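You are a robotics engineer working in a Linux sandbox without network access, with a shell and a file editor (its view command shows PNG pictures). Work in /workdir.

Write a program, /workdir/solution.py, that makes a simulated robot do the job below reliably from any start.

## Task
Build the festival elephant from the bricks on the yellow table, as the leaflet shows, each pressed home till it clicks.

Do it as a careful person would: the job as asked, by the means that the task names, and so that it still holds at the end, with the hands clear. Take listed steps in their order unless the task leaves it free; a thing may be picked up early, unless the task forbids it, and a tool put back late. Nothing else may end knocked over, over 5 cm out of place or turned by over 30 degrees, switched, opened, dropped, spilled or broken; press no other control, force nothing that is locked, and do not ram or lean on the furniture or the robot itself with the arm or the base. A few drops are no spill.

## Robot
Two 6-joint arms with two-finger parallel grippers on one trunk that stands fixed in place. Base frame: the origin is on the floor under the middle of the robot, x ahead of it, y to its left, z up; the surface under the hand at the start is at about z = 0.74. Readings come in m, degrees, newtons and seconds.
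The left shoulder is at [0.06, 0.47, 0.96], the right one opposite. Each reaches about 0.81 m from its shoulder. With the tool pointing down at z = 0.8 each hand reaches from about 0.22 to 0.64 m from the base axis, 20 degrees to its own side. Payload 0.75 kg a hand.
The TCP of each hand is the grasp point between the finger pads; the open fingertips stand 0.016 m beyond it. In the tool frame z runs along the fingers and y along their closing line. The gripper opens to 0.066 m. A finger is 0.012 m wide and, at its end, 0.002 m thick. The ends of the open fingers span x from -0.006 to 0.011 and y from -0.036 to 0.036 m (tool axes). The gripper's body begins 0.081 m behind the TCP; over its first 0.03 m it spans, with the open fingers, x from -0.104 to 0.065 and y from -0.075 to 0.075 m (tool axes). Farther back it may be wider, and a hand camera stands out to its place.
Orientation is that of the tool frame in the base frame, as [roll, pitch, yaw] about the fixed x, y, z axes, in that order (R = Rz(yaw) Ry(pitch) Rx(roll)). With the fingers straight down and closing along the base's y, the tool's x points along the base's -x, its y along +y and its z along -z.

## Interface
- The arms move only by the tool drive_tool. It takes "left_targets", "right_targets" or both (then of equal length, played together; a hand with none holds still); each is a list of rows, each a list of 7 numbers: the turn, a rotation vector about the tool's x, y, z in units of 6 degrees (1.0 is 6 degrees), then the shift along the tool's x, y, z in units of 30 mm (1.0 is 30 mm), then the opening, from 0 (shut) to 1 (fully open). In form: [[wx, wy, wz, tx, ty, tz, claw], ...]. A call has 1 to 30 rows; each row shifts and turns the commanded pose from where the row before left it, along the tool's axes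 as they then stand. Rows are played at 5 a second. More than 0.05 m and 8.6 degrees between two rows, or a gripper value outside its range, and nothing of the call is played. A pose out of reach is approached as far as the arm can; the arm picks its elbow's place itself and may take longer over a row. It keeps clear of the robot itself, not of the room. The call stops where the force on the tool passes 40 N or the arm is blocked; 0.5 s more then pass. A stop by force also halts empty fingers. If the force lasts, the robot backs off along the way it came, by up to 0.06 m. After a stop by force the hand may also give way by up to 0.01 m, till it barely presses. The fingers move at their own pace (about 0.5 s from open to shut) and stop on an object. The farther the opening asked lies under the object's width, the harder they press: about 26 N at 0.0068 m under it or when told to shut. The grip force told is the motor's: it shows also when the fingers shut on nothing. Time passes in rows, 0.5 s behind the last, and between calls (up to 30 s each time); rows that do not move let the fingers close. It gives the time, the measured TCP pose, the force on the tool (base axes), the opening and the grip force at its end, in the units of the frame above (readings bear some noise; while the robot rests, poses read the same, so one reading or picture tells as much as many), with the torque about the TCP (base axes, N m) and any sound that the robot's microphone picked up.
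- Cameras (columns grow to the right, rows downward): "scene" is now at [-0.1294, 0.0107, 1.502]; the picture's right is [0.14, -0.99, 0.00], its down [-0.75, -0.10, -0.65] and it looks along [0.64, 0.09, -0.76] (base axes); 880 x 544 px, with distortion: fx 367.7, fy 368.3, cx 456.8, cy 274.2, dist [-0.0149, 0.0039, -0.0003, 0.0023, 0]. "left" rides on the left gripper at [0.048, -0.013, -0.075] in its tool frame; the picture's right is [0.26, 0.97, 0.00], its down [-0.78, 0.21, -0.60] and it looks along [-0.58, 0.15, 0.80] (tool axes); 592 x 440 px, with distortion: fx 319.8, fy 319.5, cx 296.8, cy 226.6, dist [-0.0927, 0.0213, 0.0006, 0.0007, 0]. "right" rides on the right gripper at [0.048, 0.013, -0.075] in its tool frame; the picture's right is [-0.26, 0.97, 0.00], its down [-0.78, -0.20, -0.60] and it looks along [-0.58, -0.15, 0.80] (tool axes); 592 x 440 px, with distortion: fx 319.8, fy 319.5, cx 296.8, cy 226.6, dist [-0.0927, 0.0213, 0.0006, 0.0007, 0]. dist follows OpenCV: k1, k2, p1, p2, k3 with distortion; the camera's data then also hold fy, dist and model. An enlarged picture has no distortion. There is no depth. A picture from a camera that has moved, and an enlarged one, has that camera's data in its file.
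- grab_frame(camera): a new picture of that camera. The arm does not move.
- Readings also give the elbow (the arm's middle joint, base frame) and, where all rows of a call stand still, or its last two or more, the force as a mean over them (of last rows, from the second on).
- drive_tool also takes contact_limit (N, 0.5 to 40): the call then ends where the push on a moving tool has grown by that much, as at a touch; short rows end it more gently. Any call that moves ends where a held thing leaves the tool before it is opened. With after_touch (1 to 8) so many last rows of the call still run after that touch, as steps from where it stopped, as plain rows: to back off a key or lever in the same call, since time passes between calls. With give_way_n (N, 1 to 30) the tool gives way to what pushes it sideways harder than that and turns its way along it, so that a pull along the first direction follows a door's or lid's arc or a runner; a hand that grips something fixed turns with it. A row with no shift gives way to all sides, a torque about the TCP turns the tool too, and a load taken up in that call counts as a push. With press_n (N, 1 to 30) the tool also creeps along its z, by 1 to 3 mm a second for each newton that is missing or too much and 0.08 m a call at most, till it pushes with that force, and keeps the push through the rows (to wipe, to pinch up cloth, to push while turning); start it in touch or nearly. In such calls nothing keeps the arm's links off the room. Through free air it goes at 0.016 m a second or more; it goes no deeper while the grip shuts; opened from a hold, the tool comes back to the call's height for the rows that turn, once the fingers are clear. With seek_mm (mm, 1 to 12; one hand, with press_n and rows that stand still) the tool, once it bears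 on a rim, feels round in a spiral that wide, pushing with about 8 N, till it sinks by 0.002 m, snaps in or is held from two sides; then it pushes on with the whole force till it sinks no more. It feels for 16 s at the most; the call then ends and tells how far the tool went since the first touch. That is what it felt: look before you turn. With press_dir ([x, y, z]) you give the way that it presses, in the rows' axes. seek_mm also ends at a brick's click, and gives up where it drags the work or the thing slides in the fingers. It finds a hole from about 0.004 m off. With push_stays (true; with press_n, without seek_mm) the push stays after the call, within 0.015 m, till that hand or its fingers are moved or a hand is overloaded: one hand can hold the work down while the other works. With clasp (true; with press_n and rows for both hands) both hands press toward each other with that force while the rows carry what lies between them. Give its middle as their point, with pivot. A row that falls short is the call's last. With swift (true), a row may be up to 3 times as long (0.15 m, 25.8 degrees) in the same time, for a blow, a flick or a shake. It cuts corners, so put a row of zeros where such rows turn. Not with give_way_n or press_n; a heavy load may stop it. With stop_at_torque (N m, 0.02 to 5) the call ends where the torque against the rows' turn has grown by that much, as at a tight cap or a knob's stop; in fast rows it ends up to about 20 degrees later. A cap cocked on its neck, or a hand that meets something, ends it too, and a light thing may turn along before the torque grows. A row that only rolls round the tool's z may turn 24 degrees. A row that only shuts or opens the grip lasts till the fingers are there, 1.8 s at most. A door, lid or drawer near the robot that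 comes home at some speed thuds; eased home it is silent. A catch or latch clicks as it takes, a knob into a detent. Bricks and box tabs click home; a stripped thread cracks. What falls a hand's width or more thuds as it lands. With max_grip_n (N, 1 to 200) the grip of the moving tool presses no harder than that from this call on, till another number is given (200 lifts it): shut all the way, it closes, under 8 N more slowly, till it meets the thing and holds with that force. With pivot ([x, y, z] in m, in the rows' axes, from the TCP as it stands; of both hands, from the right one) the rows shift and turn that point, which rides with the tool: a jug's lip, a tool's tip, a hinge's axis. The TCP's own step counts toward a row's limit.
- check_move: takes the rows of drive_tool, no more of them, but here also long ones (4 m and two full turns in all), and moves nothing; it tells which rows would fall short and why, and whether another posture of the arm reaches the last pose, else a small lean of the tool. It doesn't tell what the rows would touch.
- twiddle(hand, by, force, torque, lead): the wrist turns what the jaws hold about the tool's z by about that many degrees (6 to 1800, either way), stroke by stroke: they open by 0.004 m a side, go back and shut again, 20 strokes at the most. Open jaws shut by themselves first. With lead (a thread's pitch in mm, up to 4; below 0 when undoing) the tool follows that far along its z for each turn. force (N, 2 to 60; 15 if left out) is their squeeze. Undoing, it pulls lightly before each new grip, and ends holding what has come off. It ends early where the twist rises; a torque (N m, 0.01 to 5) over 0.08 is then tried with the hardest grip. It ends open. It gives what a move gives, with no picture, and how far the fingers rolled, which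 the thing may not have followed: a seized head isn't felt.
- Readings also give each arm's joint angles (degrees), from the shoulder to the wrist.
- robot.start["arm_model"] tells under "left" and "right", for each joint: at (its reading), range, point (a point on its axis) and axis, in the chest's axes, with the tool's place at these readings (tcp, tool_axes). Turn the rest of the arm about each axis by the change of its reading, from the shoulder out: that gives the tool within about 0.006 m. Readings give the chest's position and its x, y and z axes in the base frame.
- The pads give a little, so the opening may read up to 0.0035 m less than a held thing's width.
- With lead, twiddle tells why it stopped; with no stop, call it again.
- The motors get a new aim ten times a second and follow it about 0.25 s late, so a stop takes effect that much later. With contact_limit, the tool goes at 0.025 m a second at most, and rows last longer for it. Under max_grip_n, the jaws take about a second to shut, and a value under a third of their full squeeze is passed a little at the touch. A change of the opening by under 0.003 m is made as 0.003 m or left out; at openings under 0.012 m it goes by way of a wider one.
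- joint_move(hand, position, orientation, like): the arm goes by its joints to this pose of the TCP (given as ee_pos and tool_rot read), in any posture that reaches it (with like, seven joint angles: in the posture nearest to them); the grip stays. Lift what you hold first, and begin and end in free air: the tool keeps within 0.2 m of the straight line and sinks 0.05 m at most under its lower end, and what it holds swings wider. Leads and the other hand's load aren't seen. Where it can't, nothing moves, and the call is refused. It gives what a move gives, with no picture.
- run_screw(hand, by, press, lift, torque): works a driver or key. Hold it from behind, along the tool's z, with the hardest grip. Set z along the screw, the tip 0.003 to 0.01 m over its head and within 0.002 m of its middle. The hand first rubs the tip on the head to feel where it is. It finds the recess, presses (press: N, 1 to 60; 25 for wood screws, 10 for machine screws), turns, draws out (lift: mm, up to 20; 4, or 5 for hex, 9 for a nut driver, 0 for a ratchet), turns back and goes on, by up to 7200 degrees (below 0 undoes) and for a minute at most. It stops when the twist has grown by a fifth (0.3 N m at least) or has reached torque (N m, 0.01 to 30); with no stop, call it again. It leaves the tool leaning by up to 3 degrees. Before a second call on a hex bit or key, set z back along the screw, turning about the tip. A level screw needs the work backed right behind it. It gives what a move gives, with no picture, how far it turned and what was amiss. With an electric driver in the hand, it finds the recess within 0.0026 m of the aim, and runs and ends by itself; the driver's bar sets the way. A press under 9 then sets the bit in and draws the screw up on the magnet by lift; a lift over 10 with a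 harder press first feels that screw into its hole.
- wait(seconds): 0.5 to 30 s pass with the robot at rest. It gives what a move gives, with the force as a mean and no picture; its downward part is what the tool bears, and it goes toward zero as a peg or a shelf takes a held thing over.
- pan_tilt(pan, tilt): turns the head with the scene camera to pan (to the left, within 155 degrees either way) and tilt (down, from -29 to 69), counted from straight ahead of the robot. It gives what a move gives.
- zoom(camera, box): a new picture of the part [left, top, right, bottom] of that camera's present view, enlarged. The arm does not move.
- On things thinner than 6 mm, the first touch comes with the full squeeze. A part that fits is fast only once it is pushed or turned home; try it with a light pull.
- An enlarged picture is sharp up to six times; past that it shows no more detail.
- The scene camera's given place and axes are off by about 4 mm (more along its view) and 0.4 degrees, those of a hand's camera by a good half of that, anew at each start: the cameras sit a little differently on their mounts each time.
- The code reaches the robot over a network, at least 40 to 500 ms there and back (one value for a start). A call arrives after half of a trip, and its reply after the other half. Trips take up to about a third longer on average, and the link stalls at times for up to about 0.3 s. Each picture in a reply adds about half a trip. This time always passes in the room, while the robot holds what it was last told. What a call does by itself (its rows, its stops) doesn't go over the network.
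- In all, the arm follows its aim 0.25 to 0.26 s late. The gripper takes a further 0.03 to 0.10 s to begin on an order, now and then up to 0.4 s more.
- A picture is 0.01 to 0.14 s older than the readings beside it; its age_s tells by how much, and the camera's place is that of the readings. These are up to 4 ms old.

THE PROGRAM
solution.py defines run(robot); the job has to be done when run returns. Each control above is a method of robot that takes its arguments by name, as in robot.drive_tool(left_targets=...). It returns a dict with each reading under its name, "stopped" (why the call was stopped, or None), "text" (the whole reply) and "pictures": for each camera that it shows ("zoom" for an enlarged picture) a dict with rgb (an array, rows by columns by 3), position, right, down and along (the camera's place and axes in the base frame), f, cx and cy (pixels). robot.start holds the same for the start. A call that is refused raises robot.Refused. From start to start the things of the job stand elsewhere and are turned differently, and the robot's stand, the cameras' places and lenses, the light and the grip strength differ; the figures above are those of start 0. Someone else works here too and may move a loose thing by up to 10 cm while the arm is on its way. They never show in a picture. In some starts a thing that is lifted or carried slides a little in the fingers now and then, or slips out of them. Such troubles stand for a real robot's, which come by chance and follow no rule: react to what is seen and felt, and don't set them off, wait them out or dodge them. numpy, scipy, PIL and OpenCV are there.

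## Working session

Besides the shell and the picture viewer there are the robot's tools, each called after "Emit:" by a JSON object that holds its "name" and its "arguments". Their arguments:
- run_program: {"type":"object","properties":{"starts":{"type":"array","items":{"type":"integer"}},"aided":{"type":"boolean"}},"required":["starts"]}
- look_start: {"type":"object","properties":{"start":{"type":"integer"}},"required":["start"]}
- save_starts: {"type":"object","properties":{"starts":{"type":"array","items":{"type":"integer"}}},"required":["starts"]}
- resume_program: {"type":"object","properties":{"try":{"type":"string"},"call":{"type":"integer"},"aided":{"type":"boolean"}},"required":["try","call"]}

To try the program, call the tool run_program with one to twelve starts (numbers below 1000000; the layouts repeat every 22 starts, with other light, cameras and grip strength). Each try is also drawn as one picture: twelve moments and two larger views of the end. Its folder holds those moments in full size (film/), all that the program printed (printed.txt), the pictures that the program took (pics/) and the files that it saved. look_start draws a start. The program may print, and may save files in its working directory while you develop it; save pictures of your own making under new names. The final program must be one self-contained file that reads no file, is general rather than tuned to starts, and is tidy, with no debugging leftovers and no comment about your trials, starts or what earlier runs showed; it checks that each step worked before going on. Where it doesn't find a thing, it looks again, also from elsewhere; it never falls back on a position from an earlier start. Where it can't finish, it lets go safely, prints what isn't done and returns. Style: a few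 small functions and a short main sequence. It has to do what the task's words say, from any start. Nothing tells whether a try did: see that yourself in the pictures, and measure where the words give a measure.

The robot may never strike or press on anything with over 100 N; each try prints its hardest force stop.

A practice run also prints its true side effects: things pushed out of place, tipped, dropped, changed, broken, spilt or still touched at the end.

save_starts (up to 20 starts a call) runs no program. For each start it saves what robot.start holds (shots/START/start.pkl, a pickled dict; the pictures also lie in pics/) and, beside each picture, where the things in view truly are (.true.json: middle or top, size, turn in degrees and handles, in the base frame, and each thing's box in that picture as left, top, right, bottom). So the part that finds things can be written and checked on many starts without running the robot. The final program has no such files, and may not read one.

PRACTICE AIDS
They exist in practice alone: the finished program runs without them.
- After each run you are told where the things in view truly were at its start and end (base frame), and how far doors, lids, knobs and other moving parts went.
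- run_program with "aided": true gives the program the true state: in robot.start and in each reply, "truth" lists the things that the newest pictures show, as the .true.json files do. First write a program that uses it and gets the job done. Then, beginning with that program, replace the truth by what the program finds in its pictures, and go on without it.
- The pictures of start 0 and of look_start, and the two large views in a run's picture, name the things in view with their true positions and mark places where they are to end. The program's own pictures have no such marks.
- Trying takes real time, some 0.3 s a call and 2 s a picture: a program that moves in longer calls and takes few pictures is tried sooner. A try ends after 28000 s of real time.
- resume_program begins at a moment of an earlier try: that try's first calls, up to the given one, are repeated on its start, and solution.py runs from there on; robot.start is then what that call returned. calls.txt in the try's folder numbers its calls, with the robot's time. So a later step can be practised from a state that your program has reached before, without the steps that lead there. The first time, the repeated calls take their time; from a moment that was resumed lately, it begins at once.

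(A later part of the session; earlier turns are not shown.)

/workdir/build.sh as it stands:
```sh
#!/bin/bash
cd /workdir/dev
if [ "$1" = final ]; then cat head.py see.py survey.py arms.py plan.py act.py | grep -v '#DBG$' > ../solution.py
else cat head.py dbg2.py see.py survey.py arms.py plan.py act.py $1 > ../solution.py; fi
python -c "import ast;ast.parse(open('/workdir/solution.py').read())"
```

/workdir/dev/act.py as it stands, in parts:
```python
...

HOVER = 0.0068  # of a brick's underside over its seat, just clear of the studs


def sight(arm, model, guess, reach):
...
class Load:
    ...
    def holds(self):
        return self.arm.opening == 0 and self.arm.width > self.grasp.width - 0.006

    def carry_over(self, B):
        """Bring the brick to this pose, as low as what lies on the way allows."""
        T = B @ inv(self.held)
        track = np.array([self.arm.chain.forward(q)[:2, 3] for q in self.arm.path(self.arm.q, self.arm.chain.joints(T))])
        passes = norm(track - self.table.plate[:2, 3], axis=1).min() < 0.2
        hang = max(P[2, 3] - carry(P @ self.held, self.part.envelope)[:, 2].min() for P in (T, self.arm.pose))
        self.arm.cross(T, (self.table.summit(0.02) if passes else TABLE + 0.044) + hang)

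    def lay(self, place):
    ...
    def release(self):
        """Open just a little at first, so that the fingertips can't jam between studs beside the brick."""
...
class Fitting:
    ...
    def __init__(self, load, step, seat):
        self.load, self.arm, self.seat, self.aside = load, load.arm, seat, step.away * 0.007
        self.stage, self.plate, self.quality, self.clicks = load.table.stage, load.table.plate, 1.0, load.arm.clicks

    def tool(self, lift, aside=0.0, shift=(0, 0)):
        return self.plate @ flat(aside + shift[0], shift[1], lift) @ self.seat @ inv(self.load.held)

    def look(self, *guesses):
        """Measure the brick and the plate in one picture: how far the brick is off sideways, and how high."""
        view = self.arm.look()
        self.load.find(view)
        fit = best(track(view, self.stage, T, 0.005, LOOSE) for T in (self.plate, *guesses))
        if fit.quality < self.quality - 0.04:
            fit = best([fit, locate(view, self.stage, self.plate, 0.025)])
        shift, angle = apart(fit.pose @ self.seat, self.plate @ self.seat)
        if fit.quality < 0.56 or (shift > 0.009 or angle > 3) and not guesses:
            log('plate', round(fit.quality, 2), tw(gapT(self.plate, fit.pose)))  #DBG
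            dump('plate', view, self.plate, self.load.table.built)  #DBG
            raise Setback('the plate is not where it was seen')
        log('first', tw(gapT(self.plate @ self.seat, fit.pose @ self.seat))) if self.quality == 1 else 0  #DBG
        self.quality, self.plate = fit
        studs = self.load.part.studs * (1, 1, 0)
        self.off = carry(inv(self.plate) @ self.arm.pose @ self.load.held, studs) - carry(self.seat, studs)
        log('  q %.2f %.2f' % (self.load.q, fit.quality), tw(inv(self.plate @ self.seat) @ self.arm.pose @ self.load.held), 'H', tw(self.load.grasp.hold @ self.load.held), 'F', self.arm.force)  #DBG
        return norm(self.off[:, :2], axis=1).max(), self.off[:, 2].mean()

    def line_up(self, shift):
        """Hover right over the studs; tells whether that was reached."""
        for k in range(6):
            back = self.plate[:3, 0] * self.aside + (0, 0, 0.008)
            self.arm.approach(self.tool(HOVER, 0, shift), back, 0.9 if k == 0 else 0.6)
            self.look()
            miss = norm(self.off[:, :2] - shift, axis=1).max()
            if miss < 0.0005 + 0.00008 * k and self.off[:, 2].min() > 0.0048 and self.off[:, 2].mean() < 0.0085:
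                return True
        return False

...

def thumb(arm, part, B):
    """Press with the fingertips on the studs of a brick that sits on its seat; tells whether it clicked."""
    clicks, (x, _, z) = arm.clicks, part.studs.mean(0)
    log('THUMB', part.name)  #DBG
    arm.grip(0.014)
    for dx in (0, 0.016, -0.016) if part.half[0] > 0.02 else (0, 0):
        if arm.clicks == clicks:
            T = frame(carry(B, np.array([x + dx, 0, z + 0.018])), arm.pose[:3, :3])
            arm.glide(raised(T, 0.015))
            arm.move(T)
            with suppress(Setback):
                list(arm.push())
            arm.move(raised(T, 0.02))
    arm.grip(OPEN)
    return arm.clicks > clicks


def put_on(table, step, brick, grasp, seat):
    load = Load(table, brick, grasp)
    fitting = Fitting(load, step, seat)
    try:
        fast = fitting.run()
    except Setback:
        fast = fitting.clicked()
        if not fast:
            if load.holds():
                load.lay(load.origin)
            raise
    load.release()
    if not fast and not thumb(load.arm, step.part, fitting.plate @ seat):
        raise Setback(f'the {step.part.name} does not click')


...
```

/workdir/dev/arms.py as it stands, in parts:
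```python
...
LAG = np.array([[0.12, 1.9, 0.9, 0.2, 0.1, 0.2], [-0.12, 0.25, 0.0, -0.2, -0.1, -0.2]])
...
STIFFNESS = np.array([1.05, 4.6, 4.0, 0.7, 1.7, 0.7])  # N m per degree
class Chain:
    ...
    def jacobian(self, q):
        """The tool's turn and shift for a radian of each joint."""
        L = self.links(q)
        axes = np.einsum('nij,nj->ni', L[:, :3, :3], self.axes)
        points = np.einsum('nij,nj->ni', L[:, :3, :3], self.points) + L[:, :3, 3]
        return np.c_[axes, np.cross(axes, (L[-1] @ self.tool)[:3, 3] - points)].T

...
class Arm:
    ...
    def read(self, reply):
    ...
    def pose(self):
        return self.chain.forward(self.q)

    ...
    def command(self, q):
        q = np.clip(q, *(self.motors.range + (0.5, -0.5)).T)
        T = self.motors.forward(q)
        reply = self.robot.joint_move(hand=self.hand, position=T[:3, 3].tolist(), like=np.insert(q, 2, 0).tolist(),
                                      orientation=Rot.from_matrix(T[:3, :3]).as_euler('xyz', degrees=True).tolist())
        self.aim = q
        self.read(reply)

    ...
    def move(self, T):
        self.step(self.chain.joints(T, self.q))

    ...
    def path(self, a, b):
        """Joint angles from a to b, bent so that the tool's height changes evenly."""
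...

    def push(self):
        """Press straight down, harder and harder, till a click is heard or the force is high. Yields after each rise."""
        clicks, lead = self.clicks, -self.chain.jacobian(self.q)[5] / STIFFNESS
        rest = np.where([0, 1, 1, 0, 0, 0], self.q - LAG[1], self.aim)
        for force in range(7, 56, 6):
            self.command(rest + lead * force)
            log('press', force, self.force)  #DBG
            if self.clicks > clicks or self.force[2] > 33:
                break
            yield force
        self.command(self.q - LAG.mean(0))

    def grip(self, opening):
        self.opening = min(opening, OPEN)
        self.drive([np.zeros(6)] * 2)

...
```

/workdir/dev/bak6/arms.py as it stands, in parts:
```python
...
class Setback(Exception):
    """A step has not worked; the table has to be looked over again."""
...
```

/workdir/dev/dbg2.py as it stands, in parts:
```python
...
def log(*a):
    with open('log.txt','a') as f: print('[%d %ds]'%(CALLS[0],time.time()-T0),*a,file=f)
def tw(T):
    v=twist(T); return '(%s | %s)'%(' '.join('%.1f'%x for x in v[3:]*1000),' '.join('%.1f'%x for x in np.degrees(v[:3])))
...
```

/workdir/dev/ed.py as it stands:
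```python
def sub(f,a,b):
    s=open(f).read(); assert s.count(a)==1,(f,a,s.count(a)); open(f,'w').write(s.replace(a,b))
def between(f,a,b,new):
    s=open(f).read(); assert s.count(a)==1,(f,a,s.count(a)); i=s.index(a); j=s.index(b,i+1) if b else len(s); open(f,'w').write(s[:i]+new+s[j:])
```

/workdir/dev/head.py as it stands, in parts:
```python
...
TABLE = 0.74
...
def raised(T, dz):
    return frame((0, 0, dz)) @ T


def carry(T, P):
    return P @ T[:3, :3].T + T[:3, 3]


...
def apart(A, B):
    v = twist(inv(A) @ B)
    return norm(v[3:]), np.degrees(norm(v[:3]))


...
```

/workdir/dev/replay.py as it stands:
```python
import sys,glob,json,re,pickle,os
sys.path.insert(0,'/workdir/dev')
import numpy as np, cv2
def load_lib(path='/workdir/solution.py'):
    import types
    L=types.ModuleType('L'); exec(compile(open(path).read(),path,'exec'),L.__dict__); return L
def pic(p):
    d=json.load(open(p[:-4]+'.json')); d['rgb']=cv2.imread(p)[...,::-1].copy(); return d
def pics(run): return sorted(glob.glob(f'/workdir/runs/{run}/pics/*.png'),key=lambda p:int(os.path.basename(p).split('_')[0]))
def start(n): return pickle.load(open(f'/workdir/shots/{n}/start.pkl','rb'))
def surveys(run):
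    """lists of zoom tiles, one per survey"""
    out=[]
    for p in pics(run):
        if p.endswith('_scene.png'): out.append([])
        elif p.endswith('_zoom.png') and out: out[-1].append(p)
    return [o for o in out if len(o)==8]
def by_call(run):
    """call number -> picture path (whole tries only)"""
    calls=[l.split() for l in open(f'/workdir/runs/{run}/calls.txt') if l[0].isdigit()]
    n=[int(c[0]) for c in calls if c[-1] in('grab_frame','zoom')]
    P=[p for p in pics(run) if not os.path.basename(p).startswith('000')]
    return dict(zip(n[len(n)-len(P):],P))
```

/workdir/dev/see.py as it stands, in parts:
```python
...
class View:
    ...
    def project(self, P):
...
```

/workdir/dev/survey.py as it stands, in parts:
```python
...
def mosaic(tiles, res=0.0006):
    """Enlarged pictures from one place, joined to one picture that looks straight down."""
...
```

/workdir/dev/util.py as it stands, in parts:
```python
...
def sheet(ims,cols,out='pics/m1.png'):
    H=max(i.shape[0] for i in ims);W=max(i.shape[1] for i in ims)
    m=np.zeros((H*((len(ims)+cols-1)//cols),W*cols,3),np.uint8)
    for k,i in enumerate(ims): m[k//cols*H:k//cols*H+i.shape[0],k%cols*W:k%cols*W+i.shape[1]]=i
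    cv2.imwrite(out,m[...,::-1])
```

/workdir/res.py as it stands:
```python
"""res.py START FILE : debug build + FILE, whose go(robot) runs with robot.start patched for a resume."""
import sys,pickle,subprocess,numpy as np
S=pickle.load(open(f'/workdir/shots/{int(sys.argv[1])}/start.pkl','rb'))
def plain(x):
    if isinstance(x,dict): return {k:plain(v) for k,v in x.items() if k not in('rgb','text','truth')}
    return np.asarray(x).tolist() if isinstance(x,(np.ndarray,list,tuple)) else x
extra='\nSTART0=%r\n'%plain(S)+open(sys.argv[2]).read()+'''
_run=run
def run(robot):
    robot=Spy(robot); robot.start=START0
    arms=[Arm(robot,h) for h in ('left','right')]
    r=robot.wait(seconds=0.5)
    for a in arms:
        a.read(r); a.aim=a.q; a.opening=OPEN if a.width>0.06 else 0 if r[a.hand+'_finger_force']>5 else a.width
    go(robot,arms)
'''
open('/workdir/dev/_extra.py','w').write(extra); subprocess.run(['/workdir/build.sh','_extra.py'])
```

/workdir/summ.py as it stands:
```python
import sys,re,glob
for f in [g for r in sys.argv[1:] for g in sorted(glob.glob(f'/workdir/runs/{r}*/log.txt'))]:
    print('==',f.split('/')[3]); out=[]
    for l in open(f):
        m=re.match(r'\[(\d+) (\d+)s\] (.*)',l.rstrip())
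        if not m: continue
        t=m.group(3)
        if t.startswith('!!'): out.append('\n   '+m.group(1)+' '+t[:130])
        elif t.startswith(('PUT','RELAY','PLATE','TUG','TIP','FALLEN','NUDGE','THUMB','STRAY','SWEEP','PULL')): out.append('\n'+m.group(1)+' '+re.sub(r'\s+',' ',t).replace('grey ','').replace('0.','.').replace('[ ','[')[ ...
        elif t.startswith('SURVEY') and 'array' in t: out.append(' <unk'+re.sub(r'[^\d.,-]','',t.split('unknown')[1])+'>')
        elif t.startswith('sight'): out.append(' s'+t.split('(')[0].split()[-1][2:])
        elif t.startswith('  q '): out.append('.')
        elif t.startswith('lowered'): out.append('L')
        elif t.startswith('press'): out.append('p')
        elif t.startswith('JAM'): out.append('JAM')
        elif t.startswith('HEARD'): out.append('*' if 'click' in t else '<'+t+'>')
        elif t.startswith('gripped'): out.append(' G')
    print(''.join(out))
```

Emit:
{"name": "resume_program", "arguments": {"try": "040_start88", "call": 397}}

```text
start 88: the program ran to its end; ended at 404 s after 2 calls; force stops 0; side effects: elephant is still touched; picture: runs/047_start88/film.png
truly, at the start (base frame, m): green base plate middle [0.514, 0.044, 0.745], turned -89.0 degrees; grey two-by-two brick middle [0.623, 0.08, 0.752], turned -113.0 degrees; grey two-by-two brick middle [0.586, -0.113, 0.752], turned -100.0 degrees; grey two-by-six brick middle [0.628, 0.362, 0.752], turned 173.0 degrees; grey two-by-two sloped brick middle [0.605, 0.148, 0.752], turned -82.0 degrees; grey one-by-two brick middle [0.292, 0.201, 0.752], turned 121.0 degrees; red two-by-four brick middle [0.478, -0.149, 0.752], turned 122.0 degrees; grey two-by-four brick middle [0.468, -0.078, 0.752], turned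 -179.0 degrees; pink two-by-four brick middle [0.371, -0.058, 0.752], turned 122.0 degrees; grey two-by-two sloped brick middle [0.424, 0.414, 0.752], turned -21.0 degrees; blue two-by-two brick middle [0.394, 0.14, 0.752], turned 96.0 degrees; orange round brick middle [0.534, 0.21, 0.752], turned -37.0 degrees
truly, at the end (base frame, m): green base plate middle [0.417, 0.187, 0.745], turned -91.0 degrees; grey two-by-two brick middle [0.416, 0.139, 0.758], turned 89.0 degrees; grey two-by-two brick middle [0.417, 0.203, 0.758], turned -91.0 degrees; grey two-by-six brick middle [0.416, 0.171, 0.777], turned 89.0 degrees; grey two-by-two sloped brick middle [0.605, 0.148, 0.752], turned -82.0 degrees; grey one-by-two brick middle [0.418, 0.243, 0.777], turned -1.0 degrees; red two-by-four brick middle [0.478, -0.149, 0.752], turned 122.0 degrees; grey two-by-four brick middle [0.468, -0.078, 0.752], turned -179.0 degrees; pink two-by-four brick middle [0.371, -0.058, 0.752], turned 122.0 degrees; grey two-by-two sloped brick middle [0.418, 0.251, 0.758], turned 89.0 degrees; blue two-by-two brick middle [0.301, 0.05, 0.752], turned 120.0 degrees; orange round brick middle [0.52, 0.357, 0.752], turned -15.0 degrees
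start None 400.3
click 401.5 [2.2, -1.2, 4.8]
None 404.1 [2.8, -0.4, 6.3]
```

```bash
cd /workdir && cat > solution.py <<'E'
import time
def run(robot):
    time.sleep(3)
    r=robot.wait(seconds=0.5); print(r.get('heard'), r['time'], r['left_force'])
E
```

```text
(no output)
```

Emit:
{"name": "resume_program", "arguments": {"try": "040_start88", "call": 397}}

```text
start 88: the program ran to its end; ended at 405 s after 1 calls; force stops 0; side effects: elephant is still touched; picture: runs/048_start88/film.png
truly, at the start (base frame, m): green base plate middle [0.514, 0.044, 0.745], turned -89.0 degrees; grey two-by-two brick middle [0.623, 0.08, 0.752], turned -113.0 degrees; grey two-by-two brick middle [0.586, -0.113, 0.752], turned -100.0 degrees; grey two-by-six brick middle [0.628, 0.362, 0.752], turned 173.0 degrees; grey two-by-two sloped brick middle [0.605, 0.148, 0.752], turned -82.0 degrees; grey one-by-two brick middle [0.292, 0.201, 0.752], turned 121.0 degrees; red two-by-four brick middle [0.478, -0.149, 0.752], turned 122.0 degrees; grey two-by-four brick middle [0.468, -0.078, 0.752], turned -179.0 degrees; pink two-by-four brick middle [0.371, -0.058, 0.752], turned 122.0 degrees; grey two-by-two sloped brick middle [0.424, 0.414, 0.752], turned -21.0 degrees; blue two-by-two brick middle [0.394, 0.14, 0.752], turned 96.0 degrees; orange round brick middle [0.534, 0.21, 0.752], turned -37.0 degrees
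truly, at the end (base frame, m): green base plate middle [0.417, 0.187, 0.745], turned -91.0 degrees; grey two-by-two brick middle [0.416, 0.139, 0.758], turned 89.0 degrees; grey two-by-two brick middle [0.417, 0.203, 0.758], turned -91.0 degrees; grey two-by-six brick middle [0.416, 0.171, 0.777], turned 89.0 degrees; grey two-by-two sloped brick middle [0.605, 0.148, 0.752], turned -82.0 degrees; grey one-by-two brick middle [0.418, 0.243, 0.777], turned -1.0 degrees; red two-by-four brick middle [0.478, -0.149, 0.752], turned 122.0 degrees; grey two-by-four brick middle [0.468, -0.078, 0.752], turned -179.0 degrees; pink two-by-four brick middle [0.371, -0.058, 0.752], turned 122.0 degrees; grey two-by-two sloped brick middle [0.418, 0.251, 0.758], turned 89.0 degrees; blue two-by-two brick middle [0.301, 0.05, 0.752], turned 120.0 degrees; orange round brick middle [0.52, 0.357, 0.752], turned -15.0 degrees
click 404.5 [2.2, -1.2, 4.7]
```

```bash
cd /workdir && ls shots | tr '\n' ' ' | cut -c1-300; cat > dev/r12.py <<'E'
def go(robot,arms):
    arm=arms[0]; z0=arm.pose[2,3]
    robot.wait(seconds=1)
    for f in arm.push():
        print(f, arm.force, round((arm.pose[2,3]-z0)*1000,1)); arm.look()
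E
ls shots/88 && python res.py 88 dev/r12.py
```

```text
0 1 10 11 12 13 14 15 16 17 18 19 2 220 221 222 223 224 225 226 227 228 229 230 231 232 233 234 235 236 237 238 239 242 243 244 245 246 247 248 249 250 251 252 253 254 255 256 257 258 259 260 261 264 265 266 267 268 269 270 271 272 273 274 275 276 277 278 279 280 281 282 283 286 287 288 289 290 291 ls: cannot access 'shots/88': No such file or directory
```

Emit:
{"name": "save_starts", "arguments": {"starts": [88,89,93,96,100,101]}}

```text
shots/88: start.pkl, pics/000_scene.true.json, pics/000_right.true.json, pics/000_left.true.json
shots/89: start.pkl, pics/000_scene.true.json, pics/000_right.true.json, pics/000_left.true.json
shots/93: start.pkl, pics/000_scene.true.json, pics/000_right.true.json, pics/000_left.true.json
shots/96: start.pkl, pics/000_scene.true.json, pics/000_right.true.json, pics/000_left.true.json
shots/100: start.pkl, pics/000_scene.true.json, pics/000_right.true.json, pics/000_left.true.json
shots/101: start.pkl, pics/000_scene.true.json, pics/000_right.true.json, pics/000_left.true.json
```

```bash
cd /workdir && python res.py 88 dev/r12.py && ls shots/88
```

```text
pics
start.pkl
```

Emit:
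{"name": "resume_program", "arguments": {"try": "040_start88", "call": 397}}

```text
start 88: the program ran to its end; ended at 414 s after 21 calls; force stops 0; side effects: elephant is still touched; picture: runs/050_start88/film.png
truly, at the start (base frame, m): green base plate middle [0.514, 0.044, 0.745], turned -89.0 degrees; grey two-by-two brick middle [0.623, 0.08, 0.752], turned -113.0 degrees; grey two-by-two brick middle [0.586, -0.113, 0.752], turned -100.0 degrees; grey two-by-six brick middle [0.628, 0.362, 0.752], turned 173.0 degrees; grey two-by-two sloped brick middle [0.605, 0.148, 0.752], turned -82.0 degrees; grey one-by-two brick middle [0.292, 0.201, 0.752], turned 121.0 degrees; red two-by-four brick middle [0.478, -0.149, 0.752], turned 122.0 degrees; grey two-by-four brick middle [0.468, -0.078, 0.752], turned -179.0 degrees; pink two-by-four brick middle [0.371, -0.058, 0.752], turned 122.0 degrees; grey two-by-two sloped brick middle [0.424, 0.414, 0.752], turned -21.0 degrees; blue two-by-two brick middle [0.394, 0.14, 0.752], turned 96.0 degrees; orange round brick middle [0.534, 0.21, 0.752], turned -37.0 degrees
truly, at the end (base frame, m): green base plate middle [0.404, 0.193, 0.745], turned -91.0 degrees; grey two-by-two brick middle [0.403, 0.145, 0.758], turned 89.0 degrees; grey two-by-two brick middle [0.404, 0.209, 0.758], turned -91.0 degrees; grey two-by-six brick middle [0.404, 0.177, 0.777], turned 89.0 degrees; grey two-by-two sloped brick middle [0.605, 0.148, 0.752], turned -82.0 degrees; grey one-by-two brick middle [0.405, 0.249, 0.777], turned -1.0 degrees; red two-by-four brick middle [0.478, -0.149, 0.752], turned 122.0 degrees; grey two-by-four brick middle [0.468, -0.078, 0.752], turned -179.0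 degrees; pink two-by-four brick middle [0.371, -0.058, 0.752], turned 122.0 degrees; grey two-by-two sloped brick middle [0.405, 0.257, 0.758], turned 89.0 degrees; blue two-by-two brick middle [0.301, 0.05, 0.752], turned 120.0 degrees; orange round brick middle [0.52, 0.357, 0.752], turned -15.0 degrees
7 [ 1.1 -1.2 12.7] 0.0
13 [ 2.6 -1.1 17. ] -0.1
19 [ 1.2 -1.8 24.2] -0.3
25 [ 2.4 -2.  25.2] -0.3
31 [ 5.6 -2.5 27.9] -1.0
37 [ 7.9 -4.1 29.9] -2.7
43 [ 6.5 -3.6 23. ] -21.0
49 [ 4.5 -2.3 23.6] -21.1
55 [ 7.2 -4.1 26.6] -22.5
```

```bash
cd /workdir && mkdir -p dev/bak7 && cp dev/{head,see,survey,arms,plan,act}.py dev/bak7/ && cd dev && python - <<'E'
from ed import *
between('arms.py','    def push(self):','    def grip(self, opening):','''    def push(self, floor=TABLE):
        """Press down, harder and harder, till it clicks, the force is high or the tool sinks to the floor. Yields after each rise."""
        clicks, lead = self.clicks, -self.chain.jacobian(self.q)[5] / STIFFNESS
        rest = np.where([0, 1, 1, 0, 0, 0], self.q - LAG[1], self.aim)
        for force in range(7, 56, 6):
            self.command(rest + lead * force)
            log('press', force, self.force, '%.1f' % ((self.pose[2, 3] - floor) * 1000))  #DBG
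            if self.clicks > clicks or self.force[2] > (33 if self.pose[2, 3] > floor else 22):
                break
            yield force
        self.command(self.q - LAG.mean(0))

    def listen(self):
        self.read(self.robot.wait(seconds=1))

''')
between('act.py','''        studs = self.load.part.studs * (1, 1, 0)
''','    def line_up(self, shift):','''        log('  q %.2f %.2f' % (self.load.q, fit.quality), tw(inv(self.plate @ self.seat) @ self.arm.pose @ self.load.held), 'H', tw(self.load.grasp.hold @ self.load.held), 'F', self.arm.force)  #DBG
        return self.offsets()

    def offsets(self):
        """How far the brick's studs are from their places, along the plate's axes."""
        studs = self.load.part.studs * (1, 1, 0)
        return carry(inv(self.plate) @ self.arm.pose @ self.load.held, studs) - carry(self.seat, studs)

    def height(self):
        return self.offsets()[:, 2].mean()

''')
sub('act.py','"""Measure the brick and the plate in one picture: how far the brick is off sideways, and how high."""','"""Measure the brick and the plate in one picture; returns the offsets."""')
between('act.py','''            self.look()
            miss = norm(self.off[:, :2] - shift, axis=1).max()''','def thumb(arm, part, B):','''            off = self.look()
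            miss = norm(off[:, :2] - shift, axis=1).max()
            if miss < 0.0005 + 0.00008 * k and off[:, 2].min() > 0.0048 and self.height() < 0.0085:
                return True
        return False

    def on_studs(self, force):
        """Whether the pushed brick stands on the studs. A picture would swallow a click, so it has to be at rest first."""
        if self.height() > 0.003:
            self.arm.listen()
        if self.height() <= 0.003 or self.clicked():
            return False
        miss = norm(self.look()[:, :2], axis=1).max()
        return self.height() > SEATED and (force > 10 or miss > 0.0008)

    def press(self):
        """Lower the brick and push; tells whether it went on its seat. If not, it is lifted off again."""
        self.arm.move(raised(self.arm.pose, min(0, 0.002 - self.height())))
        log('lowered')  #DBG
        with suppress(Setback):
            if any(map(self.on_studs, self.arm.push(self.arm.pose[2, 3] - self.height() - 0.0015))):
                self.arm.move(raised(self.arm.pose, 0.01))
                return False
        return True

    def clicked(self):
        return self.arm.clicks > self.clicks

    def pull(self):
        """A click may go unheard, so try with a light pull: a brick that is fast takes the plate along."""
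        down, self.may_be_fast = self.arm.pose, True
        try:
            self.arm.move(raised(down, 0.007))
            self.look(self.arm.pose @ inv(down) @ self.plate)
            self.may_be_fast = self.height() < 0.002
            log('PULL', self.may_be_fast, (self.arm.pose - down)[2, 3])  #DBG
        finally:
            if self.may_be_fast:
                self.arm.move(down)
        return self.may_be_fast

    def run(self):
        """Tells whether the brick is fast. If not, it sits on its seat, but the grip could not press it home."""
        if self.may_be_fast:
            self.may_be_fast = self.look()[:, 2].mean() <= SEATED
        if not self.may_be_fast:
            self.load.carry_over(raised(self.plate @ self.seat, 0.05))
            self.look()
            self.arm.move(self.tool(0.017, self.aside))
            self.look()
        pulled = False
        for k in range(10):
            if apart(self.load.grasp.hold @ self.load.held, np.eye(4))[1] > 12 or self.load.held[2, 3] > 0.031:
                raise Setback(f'the {self.load.part.name} has slid too far in the fingers')
            shift = 0.0005 * (k > 1) * np.array([np.cos(2.4 * k), np.sin(2.4 * k)])
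            if (self.height() <= SEATED or self.line_up(shift)) and self.press():
                if self.clicked() or pulled:
                    return self.clicked()
                if self.pull():
                    return True
                pulled = True
        raise Setback(f'the {self.load.part.name} does not go on its studs')


''')
sub('act.py','''1.0, load.arm.clicks
''','''1.0, load.arm.clicks
        self.may_be_fast = apart(load.origin, self.plate @ seat)[0] < 0.008
''')
sub('act.py','''            if load.holds():
                load.lay(load.origin)
''','''            if fitting.may_be_fast:
                load.release()
            elif load.holds():
                load.lay(load.origin)
''')
sub('act.py','''just clear of the studs
''','''just clear of the studs
SEATED = 0.0037  # below this height the studs have entered it
''')
E
cd .. && ./build.sh && grep -n "self.off\b" solution.py; sed -i 's/float(t.split(.\[.)\[1\].strip(.\].).split()\[-1\])/float(t.split("[")[1].split("]")[0].split()[-1])/' dev/t56.py; grep -n "press" dev/t56.py
```

```text
13:        elif t.startswith('press') and low: pr.append(float(t.split("[")[1].split("]")[0].split()[-1]))
```

```bash
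cd /workdir && python summ.py 040_start93 040_start101 040_start100 040_start89 | cut -c1-170 | awk 'length>0' | grep -n -v "^[0-9]* \(PUT\|RELAY\|PLATE\).*[*G]$" | cut -c1-150 | awk '!(/SWEEP/ && /\[\]:/)' | head -120
```

```text
1:== 040_start93
3:41 PLATE left [.364 . ] t0 [.026 .2 ]: s92
4:61 RELAY 2x2 [.641 .225] roll 0 left t-20 [.586 .308]: s82 s8 s77 s77 s76 G s91
5:95 PUT 0 2x2 left [.589 .31 ]: s82 s82 s81 G.....Lp.*p
6:135 RELAY 2x2 [.499 -.288] roll 0 right t0 [.346 .004]: s8 s8 s78 G s9
7:163 PUT 1 2x2 left [.348 .002]: s85 s84 s82 G......Lp.*p
8:206 RELAY 2x6 [.54 -.078] roll 0 right t-20 [.394 .036]: s85 s82 s79 G s89
9:234 PUT 2 2x6 left [.395 .035]: s88 s86 s86 G...Lp.p.p.p*p s85
11:   286 !! the grey slope slipped out <unk> s8
12:302 TUG slope [.416 .24 ] left t0 yaw 80 True [-.026 .065]: s8 s86
13:325 PUT 3 slope left [.573 .22 ]: s75 s73 s72 G...Lp.*p s84
14:362 PUT 4 1x2 left [.524 .238]: s8 s8 s79 G...Lp.....Lp.....L*p
15:427 RELAY red 2x4 [.445 -.213] roll 0 right t0 [.346 .004]: s89 s9 s86 G s84
17:   467 !! the red 2x4 slipped out s62
18:484 STRAY red 2x4 (-4.5 -2.2 4.7 | .5 .2 -1.1):
19:484 PUT 5 red 2x4 left [.352 .148]: s88 s89 s86 G.....Lp.p.*p
20:524 RELAY 2x4 [.304 -.183] roll 0 right t0 [.314 -.012]: s81 s82 s79 G s84
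21:553 PUT 6 2x4 left [.314 -.01 ]: s83 s82 s81 G....Lp.p.*p
22:593 RELAY pink 2x4 [.647 -.11 ] roll 0 right t-37 [.378 .02 ]: s82 s78 s77 G s84
23:622 PUT 7 pink 2x4 left [.378 .023]: s86 s83 s81 G...Lp.*p s83
25:   670 !! the grey slope slipped out <unk0.497,0.217> s81
36:   719 !! the grey slope is not to be seen <unk0.497,0.216> s81
42:750 SWEEP left [.464 .165] [('tumbled slope', array([.388, .131, .749]))]:
43:   751 !! no way is found to take the tumbled grey slope <unk0.497,0.217> s8
49:782 SWEEP left [.442 .123] [('tumbled slope', array([.342, .102, .754]))]:
50:783 TUG tumbled slope [.342 .102] left t-50 yaw 149 True [-.003 -.07 ]: s39 <unk0.497,0.216> s81
56:827 SWEEP left [.452 .164] [('tumbled slope', array([.366, .13 , .762]))]:
57:828 RELAY tumbled slope [.366 .13 ] roll 0 right t-37 [.394 .052]: s3
58:   831 !! the grey slope is not where it was seen <unk0.497,0.216> s81
59:852 SWEEP left [.485 .251] [('tumbled slope', array([.379, .191, .747]))]:
60:   853 !! no way is found to take the tumbled grey slope <unk0.497,0.217> s81
66:884 SWEEP left [.433 .153] [('tumbled slope', array([.392, .124, .759]))]:
67:885 TUG tumbled slope [.392 .124] left t-25 yaw 80 True [-.031 -.017]: s21
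68:   888 !! the grey slope is not where it was seen <unk0.497,0.217>
69:== 040_start101
70: <unk0.356,-0.346,0.495,0.209,0.49,0.108>
71:12 RELAY pink 2x4 [.361 -.197] roll 0 right t0 [.458 -.412]: s8 s8 s83 G <unk0.356,-0.347>
72:38 PLATE right [.394 -.066] t0 [-.004 -.134]: s87 <unk0.357,-0.347>
73:58 RELAY 2x2 [.703 -.223] roll 0 right t-37 [.602 -.364]: s83 s81 s8 G <unk0.356,-0.348> s84
75:   97 !! the grey 2x2 slipped out <unk0.356,-0.347> s79
76:113 PUT 0 2x2 right [.405 -.207]: s86 s8 s84 G....Lp.p.*p <unk0.357,-0.347>
77:152 TUG 2x2 [.596 .009] right t-40 yaw 180 True [-.019 -.068]: s78 <unk0.356,-0.347>
78:173 RELAY 2x2 [.574 -.054] roll 0 right t-30 [.442 -.076]: s85 s83 s79 G <unk0.356,-0.347> s83
80:   212 !! the grey 2x2 slipped out <unk0.356,-0.347> s76
81:228 PUT 1 2x2 right [.421 -.157]: s82 s81 s79 G....Lp.p.*p <unk0.356,-0.347>
82:267 RELAY 2x6 [.524 .025] roll 0 right t-37 [.314 -.06 ]: s76 s77 s76 G <unk0.357,-0.347> s83
83:296 PUT 2 2x6 right [.318 -.061]: s85 s85 s84 G.....Lp.p.p.*p <unk0.355,-0.349>
84:340 RELAY slope [.607 .229] roll 0 left t-20 [.378 -.076]: s77 s76 s72 s74 s72 G <unk0.356,-0.347> s81
85:375 PUT 3 slope right [.375 -.076]: s71 s75 s69 G....Lp.*p <unk0.356,-0.347>
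86:413 RELAY 1x2 [.469 .405] roll 0 left t0 [.298 -.012]: s77 s82 s8 s77 G <unk0.355,-0.348> s8
87:445 PUT 4 1x2 right [.295 -.007]: s77 s7 s79 G...Lp.*p <unk0.356,-0.347> s8
88:482 PUT 5 red 2x4 right [.528 -.163]: s86 s84 s84 G.....Lp.p.pp*p <unk0.355,-0.347,0.5,-0.138> s8
89:529 PUT 6 2x4 right [.501 -.311]: s82 s8 s79 G....Lp.p.pp*p <unk0.356,-0.348,0.499,-0.143> s82
91:   584 !! the pink 2x4 slipped out <unk0.357,-0.349,0.475,-0.245,0.498,-0.128,0.502,-0.169> s65
92:601 STRAY pink 2x4 (-1.3 -7.4 4.1 | -.6 -.1 -2.3):
93:601 PUT 7 pink 2x4 right [.413 -.201]: s84 s83 s85 G......Lp.p....Lp.*p <unk0.354,-0.348,0.497,-0.123,0.502,-0.169>
94:659 RELAY slope [.54 .397] roll 0 left t0 [.314 -.012]: s74 s74 s73 G <unk0.355,-0.349,0.497,-0.124,0.502,-0.169> s81
95:689 PUT 8 slope right [.312 -.012]: s76 s74 s75 G.......Lp.*p <unk0.356,-0.348,0.498,-0.124,0.501,-0.167>
96:736 RELAY blue 2x2 [.413 .185] roll 0 left t0 [.314 -.012]: s83 s85 s84 G <unk0.356,-0.349,0.498,-0.124,0.501,-0.168> s8
97:765 PUT 9 blue 2x2 right [.312 -.011]: s83 s84 s84 s83 s83 G......Lp.p.p*p <unk0.355,-0.35,0.498,-0.124,0.501,-0.169>
98:818 RELAY orange round [.6 -.183] roll 0 right t-20 [.57 -.252]: s77 s74 s75 s77 s75 G <unk0.355,-0.35,0.497,-0.124,0.501,-0.168> s8
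100:   870 !! the orange round slipped out <unk0.355,-0.35,0.497,-0.124,0.501,-0.168> s7
113:   925 !! the orange round is not to be seen <unk0.341,-0.344,0.497,-0.123> s69
125:   972 !! the orange round is not to be seen <unk0.341,-0.344,0.497,-0.123> s69
137:   1019 !! the orange round is not to be seen <unk0.342,-0.343,0.497,-0.123> s69
149:   1066 !! the orange round is not to be seen <unk0.341,-0.344,0.497,-0.124> s7
161:   1113 !! the orange round is not to be seen <unk0.356,-0.346,0.5,-0.145>
162:== 040_start100
163:12 PLATE left [.518 .192] t0 [-.068 .068]: s91 s88
164:34 PUT 0 2x2 left [.307 .596]: s8 s8 s8 s78 G....Lp.*p
165:74 RELAY 2x2 [.419 .011] roll 0 right t-10 [.378 .036]: s85 s83 s83 G s87
166:102 PUT 1 2x2 left [.379 .037]: s79 s82 s78 s79 G......Lp.*p
167:148 TUG 2x6 [.63 .215] left t-40 yaw 80 False [-.058 .039]: s87 s86
169:   180 !! the grey 2x6 slipped out <unk> s73
170:196 PUT 2 2x6 left [.497 .239]: s83 s85 s84 G....Lp.p.*p s82
172:   248 !! the grey slope slipped out <unk> s76
173:264 TUG slope [.418 .263] left t0 yaw 99 True [-.06 -.036]: s78
174:   271 !! the left hand was stopped: stopped in row 3 (left hand): the held thing left the tool; the commanded pose is now the measured o <unk> s7
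175:287 PUT 3 slope left [.373 .234]: s77 s78 s74 s76 G.....Lp.p*p s81
176:334 PUT 4 1x2 left [.415 .605]: s74 s73 s76 G.....Lp.*p
177:375 RELAY red 2x4 [.452 -.064] roll 0 right t0 [.346 .02 ]: s89 s87 s87 s87 s86 G s77
178:410 PUT 5 red 2x4 left [.346 .019]: s86 s84 s85 G...Lp.p.*p
179:447 TUG 2x4 [.599 -.174] right t-40 yaw 10 True [-.07 -.004]: s86
180:469 RELAY 2x4 [.528 -.178] roll 0 right t0 [.346 .02 ]: s85 s83 s8 G s8
181:498 PUT 6 2x4 left [.345 .019]: s82 s82 s79 G....Lp.p*p s82
183:   550 !! the pink 2x4 slipped out s83
184:566 PUT 7 pink 2x4 left [.334 .287]: s85 s86 s81 G....Lp.*p s77
185:606 PUT 8 slope left [.583 .414]: s73 s75 s73 G......Lp.pp*p s75
186:654 PUT 9 blue 2x2 left [.311 .392]: s87 s87 s84 s84 s85 G....Lp.*p
187:698 RELAY orange round [.393 .129] roll 0 left t30 [.394 .084]: s84 s86 s83 G s75
188:727 PUT 10 orange round left [.4 .08]: s83 s82 s77 G<HEARD thud>
189:   738 !! the orange round slipped out s75
190:759 SWEEP left [.227 .046] [('tumbled orange round', array([.184, -.008, .:
191:760 TUG tumbled orange round [.184 -.008] left t-50 yaw 0 True [.106 .075]: s52 <unk>
192:782 RELAY tumbled orange round [.283 .066] roll 89 left t38 [.288 .046]: s75 s66 s65 G <unk0.315,0.052> s75
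203:   845 !! the orange round is not to be seen <unk0.315,0.052> s75
214:   889 !! the orange round is not to be seen <unk0.315,0.052> s76
225:   933 !! the orange round is not to be seen <unk0.315,0.052> s75
236:   977 !! the orange round is not to be seen <unk0.315,0.052> s75
247:   1021 !! the orange round is not to be seen <unk0.315,0.052>
248:== 040_start89
249: <unk0.569,-0.303,0.556,-0.469,0.323,-0.638,0.521,-0.457> s9
250:   14 !! a thing seems to have moved <unk0.569,-0.304,0.338,-0.623,0.55,-0.468,0.349,-0.554,0.522,-0.363> s9
252:   40 !! the grey 2x2 slipped out <unk0.569,-0.304,0.547,-0.47,0.311,-0.644> s85
253:56 PUT 0 2x2 right [.487 -.304]: s89 s87 s87 G.....Lp.*p <unk0.568,-0.303,0.549,-0.47,0.313,-0.644,0.35,-0.604> s9
254:98 PUT 1 2x2 right [.388 -.174]: s87 s85 s84 s85 G...Lp.*p <unk0.568,-0.303,0.549,-0.469,0.312,-0.644>
255:135 RELAY 2x6 [.4 .196] roll 0 left t0 [.314 -.028]: s88 s87 s87 G <unk0.568,-0.303,0.549,-0.47,0.311,-0.645> s88
257:   173 !! the grey 2x6 slipped out <unk0.568,-0.303,0.549,-0.469,0.312,-0.644,0.353,-0.608> s88
258:189 PUT 2 2x6 right [.423 -.128]: s87 s86 s87 G....Lp.p.p.*p <unk0.496,-0.426,0.571,-0.308,0.313,-0.644,0.353,-0.608>
259:230 RELAY slope [.412 .01 ] roll 0 right t-10 [.378 -.028]: s8 s77 s77 G <unk0.496,-0.425,0.571,-0.308,0.321,-0.639,0.353,-0.604> s86
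260:259 PUT 3 slope right [.378 -.028]: s76 s76 s77 G....Lp.*p <unk0.496,-0.425,0.57,-0.308,0.313,-0.643> s85
261:300 PUT 4 1x2 right [.468 -.097]: s83 s82 s77 G.....L*p <unk0.496,-0.425,0.571,-0.308,0.313,-0.644,0.356,-0.61>
262:339 RELAY red 2x4 [.632 -.216] roll 0 right t-30 [.442 -.108]: s86
263:   342 !! a thing seems to have moved <unk0.495,-0.426,0.574,-0.284,0.313,-0.643>
264:356 RELAY red 2x4 [.634 -.28 ] roll 0 right t20 [.442 -.108]: s92 s9 s9 G <unk0.496,-0.425,0.577,-0.28,0.313,-0.644> s86
266:   397 !! the red 2x4 slipped out <unk0.496,-0.427,0.576,-0.284,0.313,-0.643> s6
267:414 STRAY red 2x4 (14.3 5.1 3.6 | 1.8 -.3 15.8):
268:414 PUT 5 red 2x4 right [.487 -.279]: s87 s85 s84 G.....Lp.p.*p <unk0.498,-0.429,0.579,-0.305,0.589,-0.214,0.313,-0.644> s85
269:458 PUT 6 2x4 right [.324 -.17 ]: s83 s8 s81 G<HEARD thud>
270:   469 !! the grey 2x4 slipped out <unk0.498,-0.428,0.579,-0.305,0.59,-0.213,0.312,-0.644> s86
```

```bash
cd /workdir && cat dev/t41.py | head -40; cat dev/util.py | head -50; cat dev/t52.py; python - <<'E'
import sys; sys.path.insert(0,'dev')
from replay import *
b=by_call('040_start100'); ks=[k for k in b if 783<=k<=830]; print({k:b[k][-14:] for k in ks})
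E
awk -F'[][ ]' '$2>=780 && $2<=830' runs/040_start100/log.txt | cut -c1-200
```

```text
from replay import *
from util import sheet
import time
L=load_lib(); np.set_printoptions(precision=3,suppress=True,linewidth=200)
def draw(view,model,T,k=4,r=200):
    im=cv2.resize(view.rgb,None,fx=k,fy=k,interpolation=cv2.INTER_CUBIC)
    i=L.visible(view,model,T); P,uv,t,n=L.outline(view,model,T,i); s=L.support(view,uv[None],t,n)[0]
    for (u,v),q in zip((uv+0.5)*k-0.5,s): cv2.circle(im,(int(u*16),int(v*16)),20,(0,255,0) if q>0.4 else (255,0,255),-1,cv2.LINE_AA,4)
    c=(view.project(L.carry(T,np.array([[0,0,0.012]])))[0]*k).astype(int)
    im=np.pad(im,((r,r),(r,r),(0,0)))[max(c[1],0):max(c[1],0)+2*r,max(c[0],0):max(c[0],0)+2*r]
    return im
if __name__=='__main__':
    part=L.LEAFLET[4].part; ims=[]
    for p in pics('030_start4')[-5:]:
        v=L.View(pic(p)); t0=time.time(); res=[]
        for f in part.tumbles():
            fit=L.search(v,f.model,L.flat(0.329,0.433,L.TABLE),0.02,range(0,360,5),L.LOOSE); res.append((fit,f))
            print(p[-12:],f.rest[:3,2].round(),round(fit.quality,2),fit.pose[:3,3],round(L.bearing(fit.pose[:,0])))
        fit,f=max(res,key=lambda r:r[0].quality); ims.append(draw(v,f.model,fit.pose)); print(time.time()-t0)
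    sheet(ims,5,'../pics/m1.png')
import sys,pickle,glob,time,numpy as np,cv2
np.set_printoptions(precision=4,suppress=True,linewidth=200)
KIND={'green base plate':'plate','grey two-by-two brick':'grey 2x2','grey two-by-six brick':'grey 2x6','grey two-by-two sloped brick':'grey slope','grey one-by-two brick':'grey 1x2','red two-by-four brick':'red 2x4','grey two-by-four brick':'grey 2x4','pink two-by-four brick':'pink 2x4','blue two-by-two brick':'blue 2x2','orange round brick':'orange round'}
def draw(L,view,items,blockers=(),k=2,crop=None):
    im=cv2.resize(view.rgb,None,fx=k,fy=k,interpolation=cv2.INTER_CUBIC)
    if len(blockers):
        h,w=view.rgb.shape[:2]
        U,V=np.meshgrid(np.arange(w),np.arange(h))
        K=np.array([[view.f[0],0,view.c[0]],[0,view.f[1],view.c[1]],[0,0,1]])
        xy=cv2.undistortPoints(np.stack([U,V],-1).reshape(-1,1,2).astype(np.float32),K,view.dist).reshape(h,w,2)
        P=L.carry(view.T,np.dstack([xy,np.ones((h,w))])*0.4)
        m=cv2.resize(L.hidden(view.eye,P,blockers).astype(np.uint8),None,fx=k,fy=k)
        cv2.drawContours(im,cv2.findContours(m,cv2.RETR_LIST,cv2.CHAIN_APPROX_NONE)[0],-1,(0,255,255),1)
    for it in items:
        model,T=it[:2]; b=it[2] if len(it)>2 else blockers
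        i,s=L.support(view,model,T,b)
        uv=(view.project(L.carry(T,model.points[i]))+0.5)*k-0.5
        for (u,v),q in zip(uv,s): cv2.circle(im,(int(u*16),int(v*16)),16,(0,255,0) if q>0.4 else (255,0,255),-1,cv2.LINE_AA,4)
    if crop is not None:
        c=(view.project(crop[0][None])[0]*k).astype(int); r=crop[1]
        im=np.pad(im,((r,r),(r,r),(0,0)))[max(c[1],0):max(c[1],0)+2*r,max(c[0],0):max(c[0],0)+2*r]
        im=np.pad(im,((0,2*r-im.shape[0]),(0,2*r-im.shape[1]),(0,0)))
    return im
def sheet(ims,cols,out='pics/m1.png'):
    H=max(i.shape[0] for i in ims);W=max(i.shape[1] for i in ims)
    m=np.zeros((H*((len(ims)+cols-1)//cols),W*cols,3),np.uint8)
    for k,i in enumerate(ims): m[k//cols*H:k//cols*H+i.shape[0],k%cols*W:k%cols*W+i.shape[1]]=i
    cv2.imwrite(out,m[...,::-1])
from replay import *
import time
L=load_lib(); np.set_printoptions(precision=3,suppress=True,linewidth=200)
L.log=lambda *a:0
for run in sys.argv[1:]:
    log=open(f'/workdir/runs/{run}/log.txt').read()
    rows=re.findall(r'\[(\d+) \d+s\] SURVEY (\d+) plate q \S+ \[.*?\] (\d+)',log)
    out=[]
    for (c,b,n),tiles in zip(rows,surveys(run)):
        v=L.mosaic([pic(p) for p in tiles]); t0=time.time(); S=L.Survey(v,int(b))
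        odd=[(x.part.name,x.part.rest[:3,2].round().tolist()) for x in S.bricks if x.part.form=='tumbled' or x.pose[2,3]!=L.TABLE]
        if S.missing() or S.unknown or odd or len(S.bricks)!=11-int(b): out.append((c,b,[p.name for p in S.missing()],len(S.unknown),odd,len(S.bricks),round(time.time()-t0)))
    print(run,len(rows),out,flush=True)
{785: 's/824_left.png', 787: 's/826_left.png', 790: 's/829_left.png', 802: '/841_scene.png', 803: 's/842_zoom.png', 804: 's/843_zoom.png', 805: 's/844_zoom.png', 806: 's/845_zoom.png', 807: 's/846_zoom.png', 808: 's/847_zoom.png', 809: 's/848_zoom.png', 810: 's/849_zoom.png', 812: 's/851_left.png', 813: 's/852_left.png', 817: 's/856_left.png', 820: 's/859_left.png', 823: '/862_right.png', 826: 's/865_left.png', 829: '/868_right.png'}
[782 1296s] SURVEY 10 plate q 0.83 [0.431 0.226] 1 [('tumbled orange round', array([ 0., -0., -1.]), '(282.6 66.1 740.0 | 0.0 0.0 0.0)')] unknown []
[782 1297s] RELAY tumbled orange round [0.283 0.066] roll 89 left t38 [0.288 0.046]
[785 1304s] sight orange round 0.75 (-1.7 1.6 -0.8 | 0.0 -0.0 0.3)
[787 1306s] sight orange round 0.66 (-0.1 1.0 -0.8 | -0.0 -0.0 12.3)
[787 1306s] off (0.0 -5.8 -29.7 | -7.8 0.0 9.8)
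[790 1309s] sight orange round 0.65 (0.1 0.2 -1.0 | -0.0 -0.0 0.4)
[790 1309s] off (0.8 -0.1 -0.7 | -0.2 -0.4 1.0)
[791 1310s] gripped 0.0306 (-1.4 2.6 -2.3 | -0.1 -0.0 13.0)
[795 1316s] laid (0.3 2.4 -2.2 | -0.3 0.1 0.4) [-4.7  5.3  8.5]
[810 1338s] SURVEY 10 plate q 0.83 [0.431 0.226] 0 [] unknown [array([0.315, 0.052])]
[812 1344s] sight green plate 0.75 (2.3 0.2 0.6 | 0.2 -0.4 0.2)
[813 1346s]    stray orange round 0.0683 0.52 False
[817 1358s] SWEEP left [0.314 0.056] []
[820 1362s] SWEEP left [0.225 0.051] []
[823 1365s] SWEEP right [ 0.227 -0.057] []
[826 1369s] SWEEP left [0.228 0.313] []
[829 1372s] SWEEP right [ 0.217 -0.343] []
```

```bash
cd /workdir && python - <<'E'
import sys; sys.path.insert(0,'dev')
from replay import *
from util import sheet
L=load_lib()
b=by_call('040_start100')
v=L.mosaic([pic(b[k]) for k in range(803,811)])
c=v.project(np.array([[0.31,0.05,0.75]]))[0].astype(int)
ims=[cv2.resize(v.rgb[c[1]-55:c[1]+55,c[0]-74:c[0]+74],None,fx=4,fy=4,interpolation=cv2.INTER_CUBIC),pic(b[817])['rgb'],pic(b[790])['rgb']]
b=by_call('040_start101'); ks=[k for k in b if 880<=k<=890]; print(ks)
ims.append(pic(b[[k for k in ks if 'right' in b[k]][0]])['rgb'])
b=by_call('040_start93'); ks=[k for k in b if 680<=k<=690]; print(ks)
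ims.append(pic(b[[k for k in ks if 'left' in b[k]][0]])['rgb'])
b=by_call('040_start88'); ks=[k for k in b if 470<=k<=480]; print(ks)
ims.append(pic(b[[k for k in ks if 'left' in b[k]][0]])['rgb'])
sheet(ims,3)
E
```

```text
[880, 881, 882, 883, 884, 886, 887]
[680, 681, 682, 683, 684, 686, 687]
[470, 471, 472, 473, 475, 476, 480]
```

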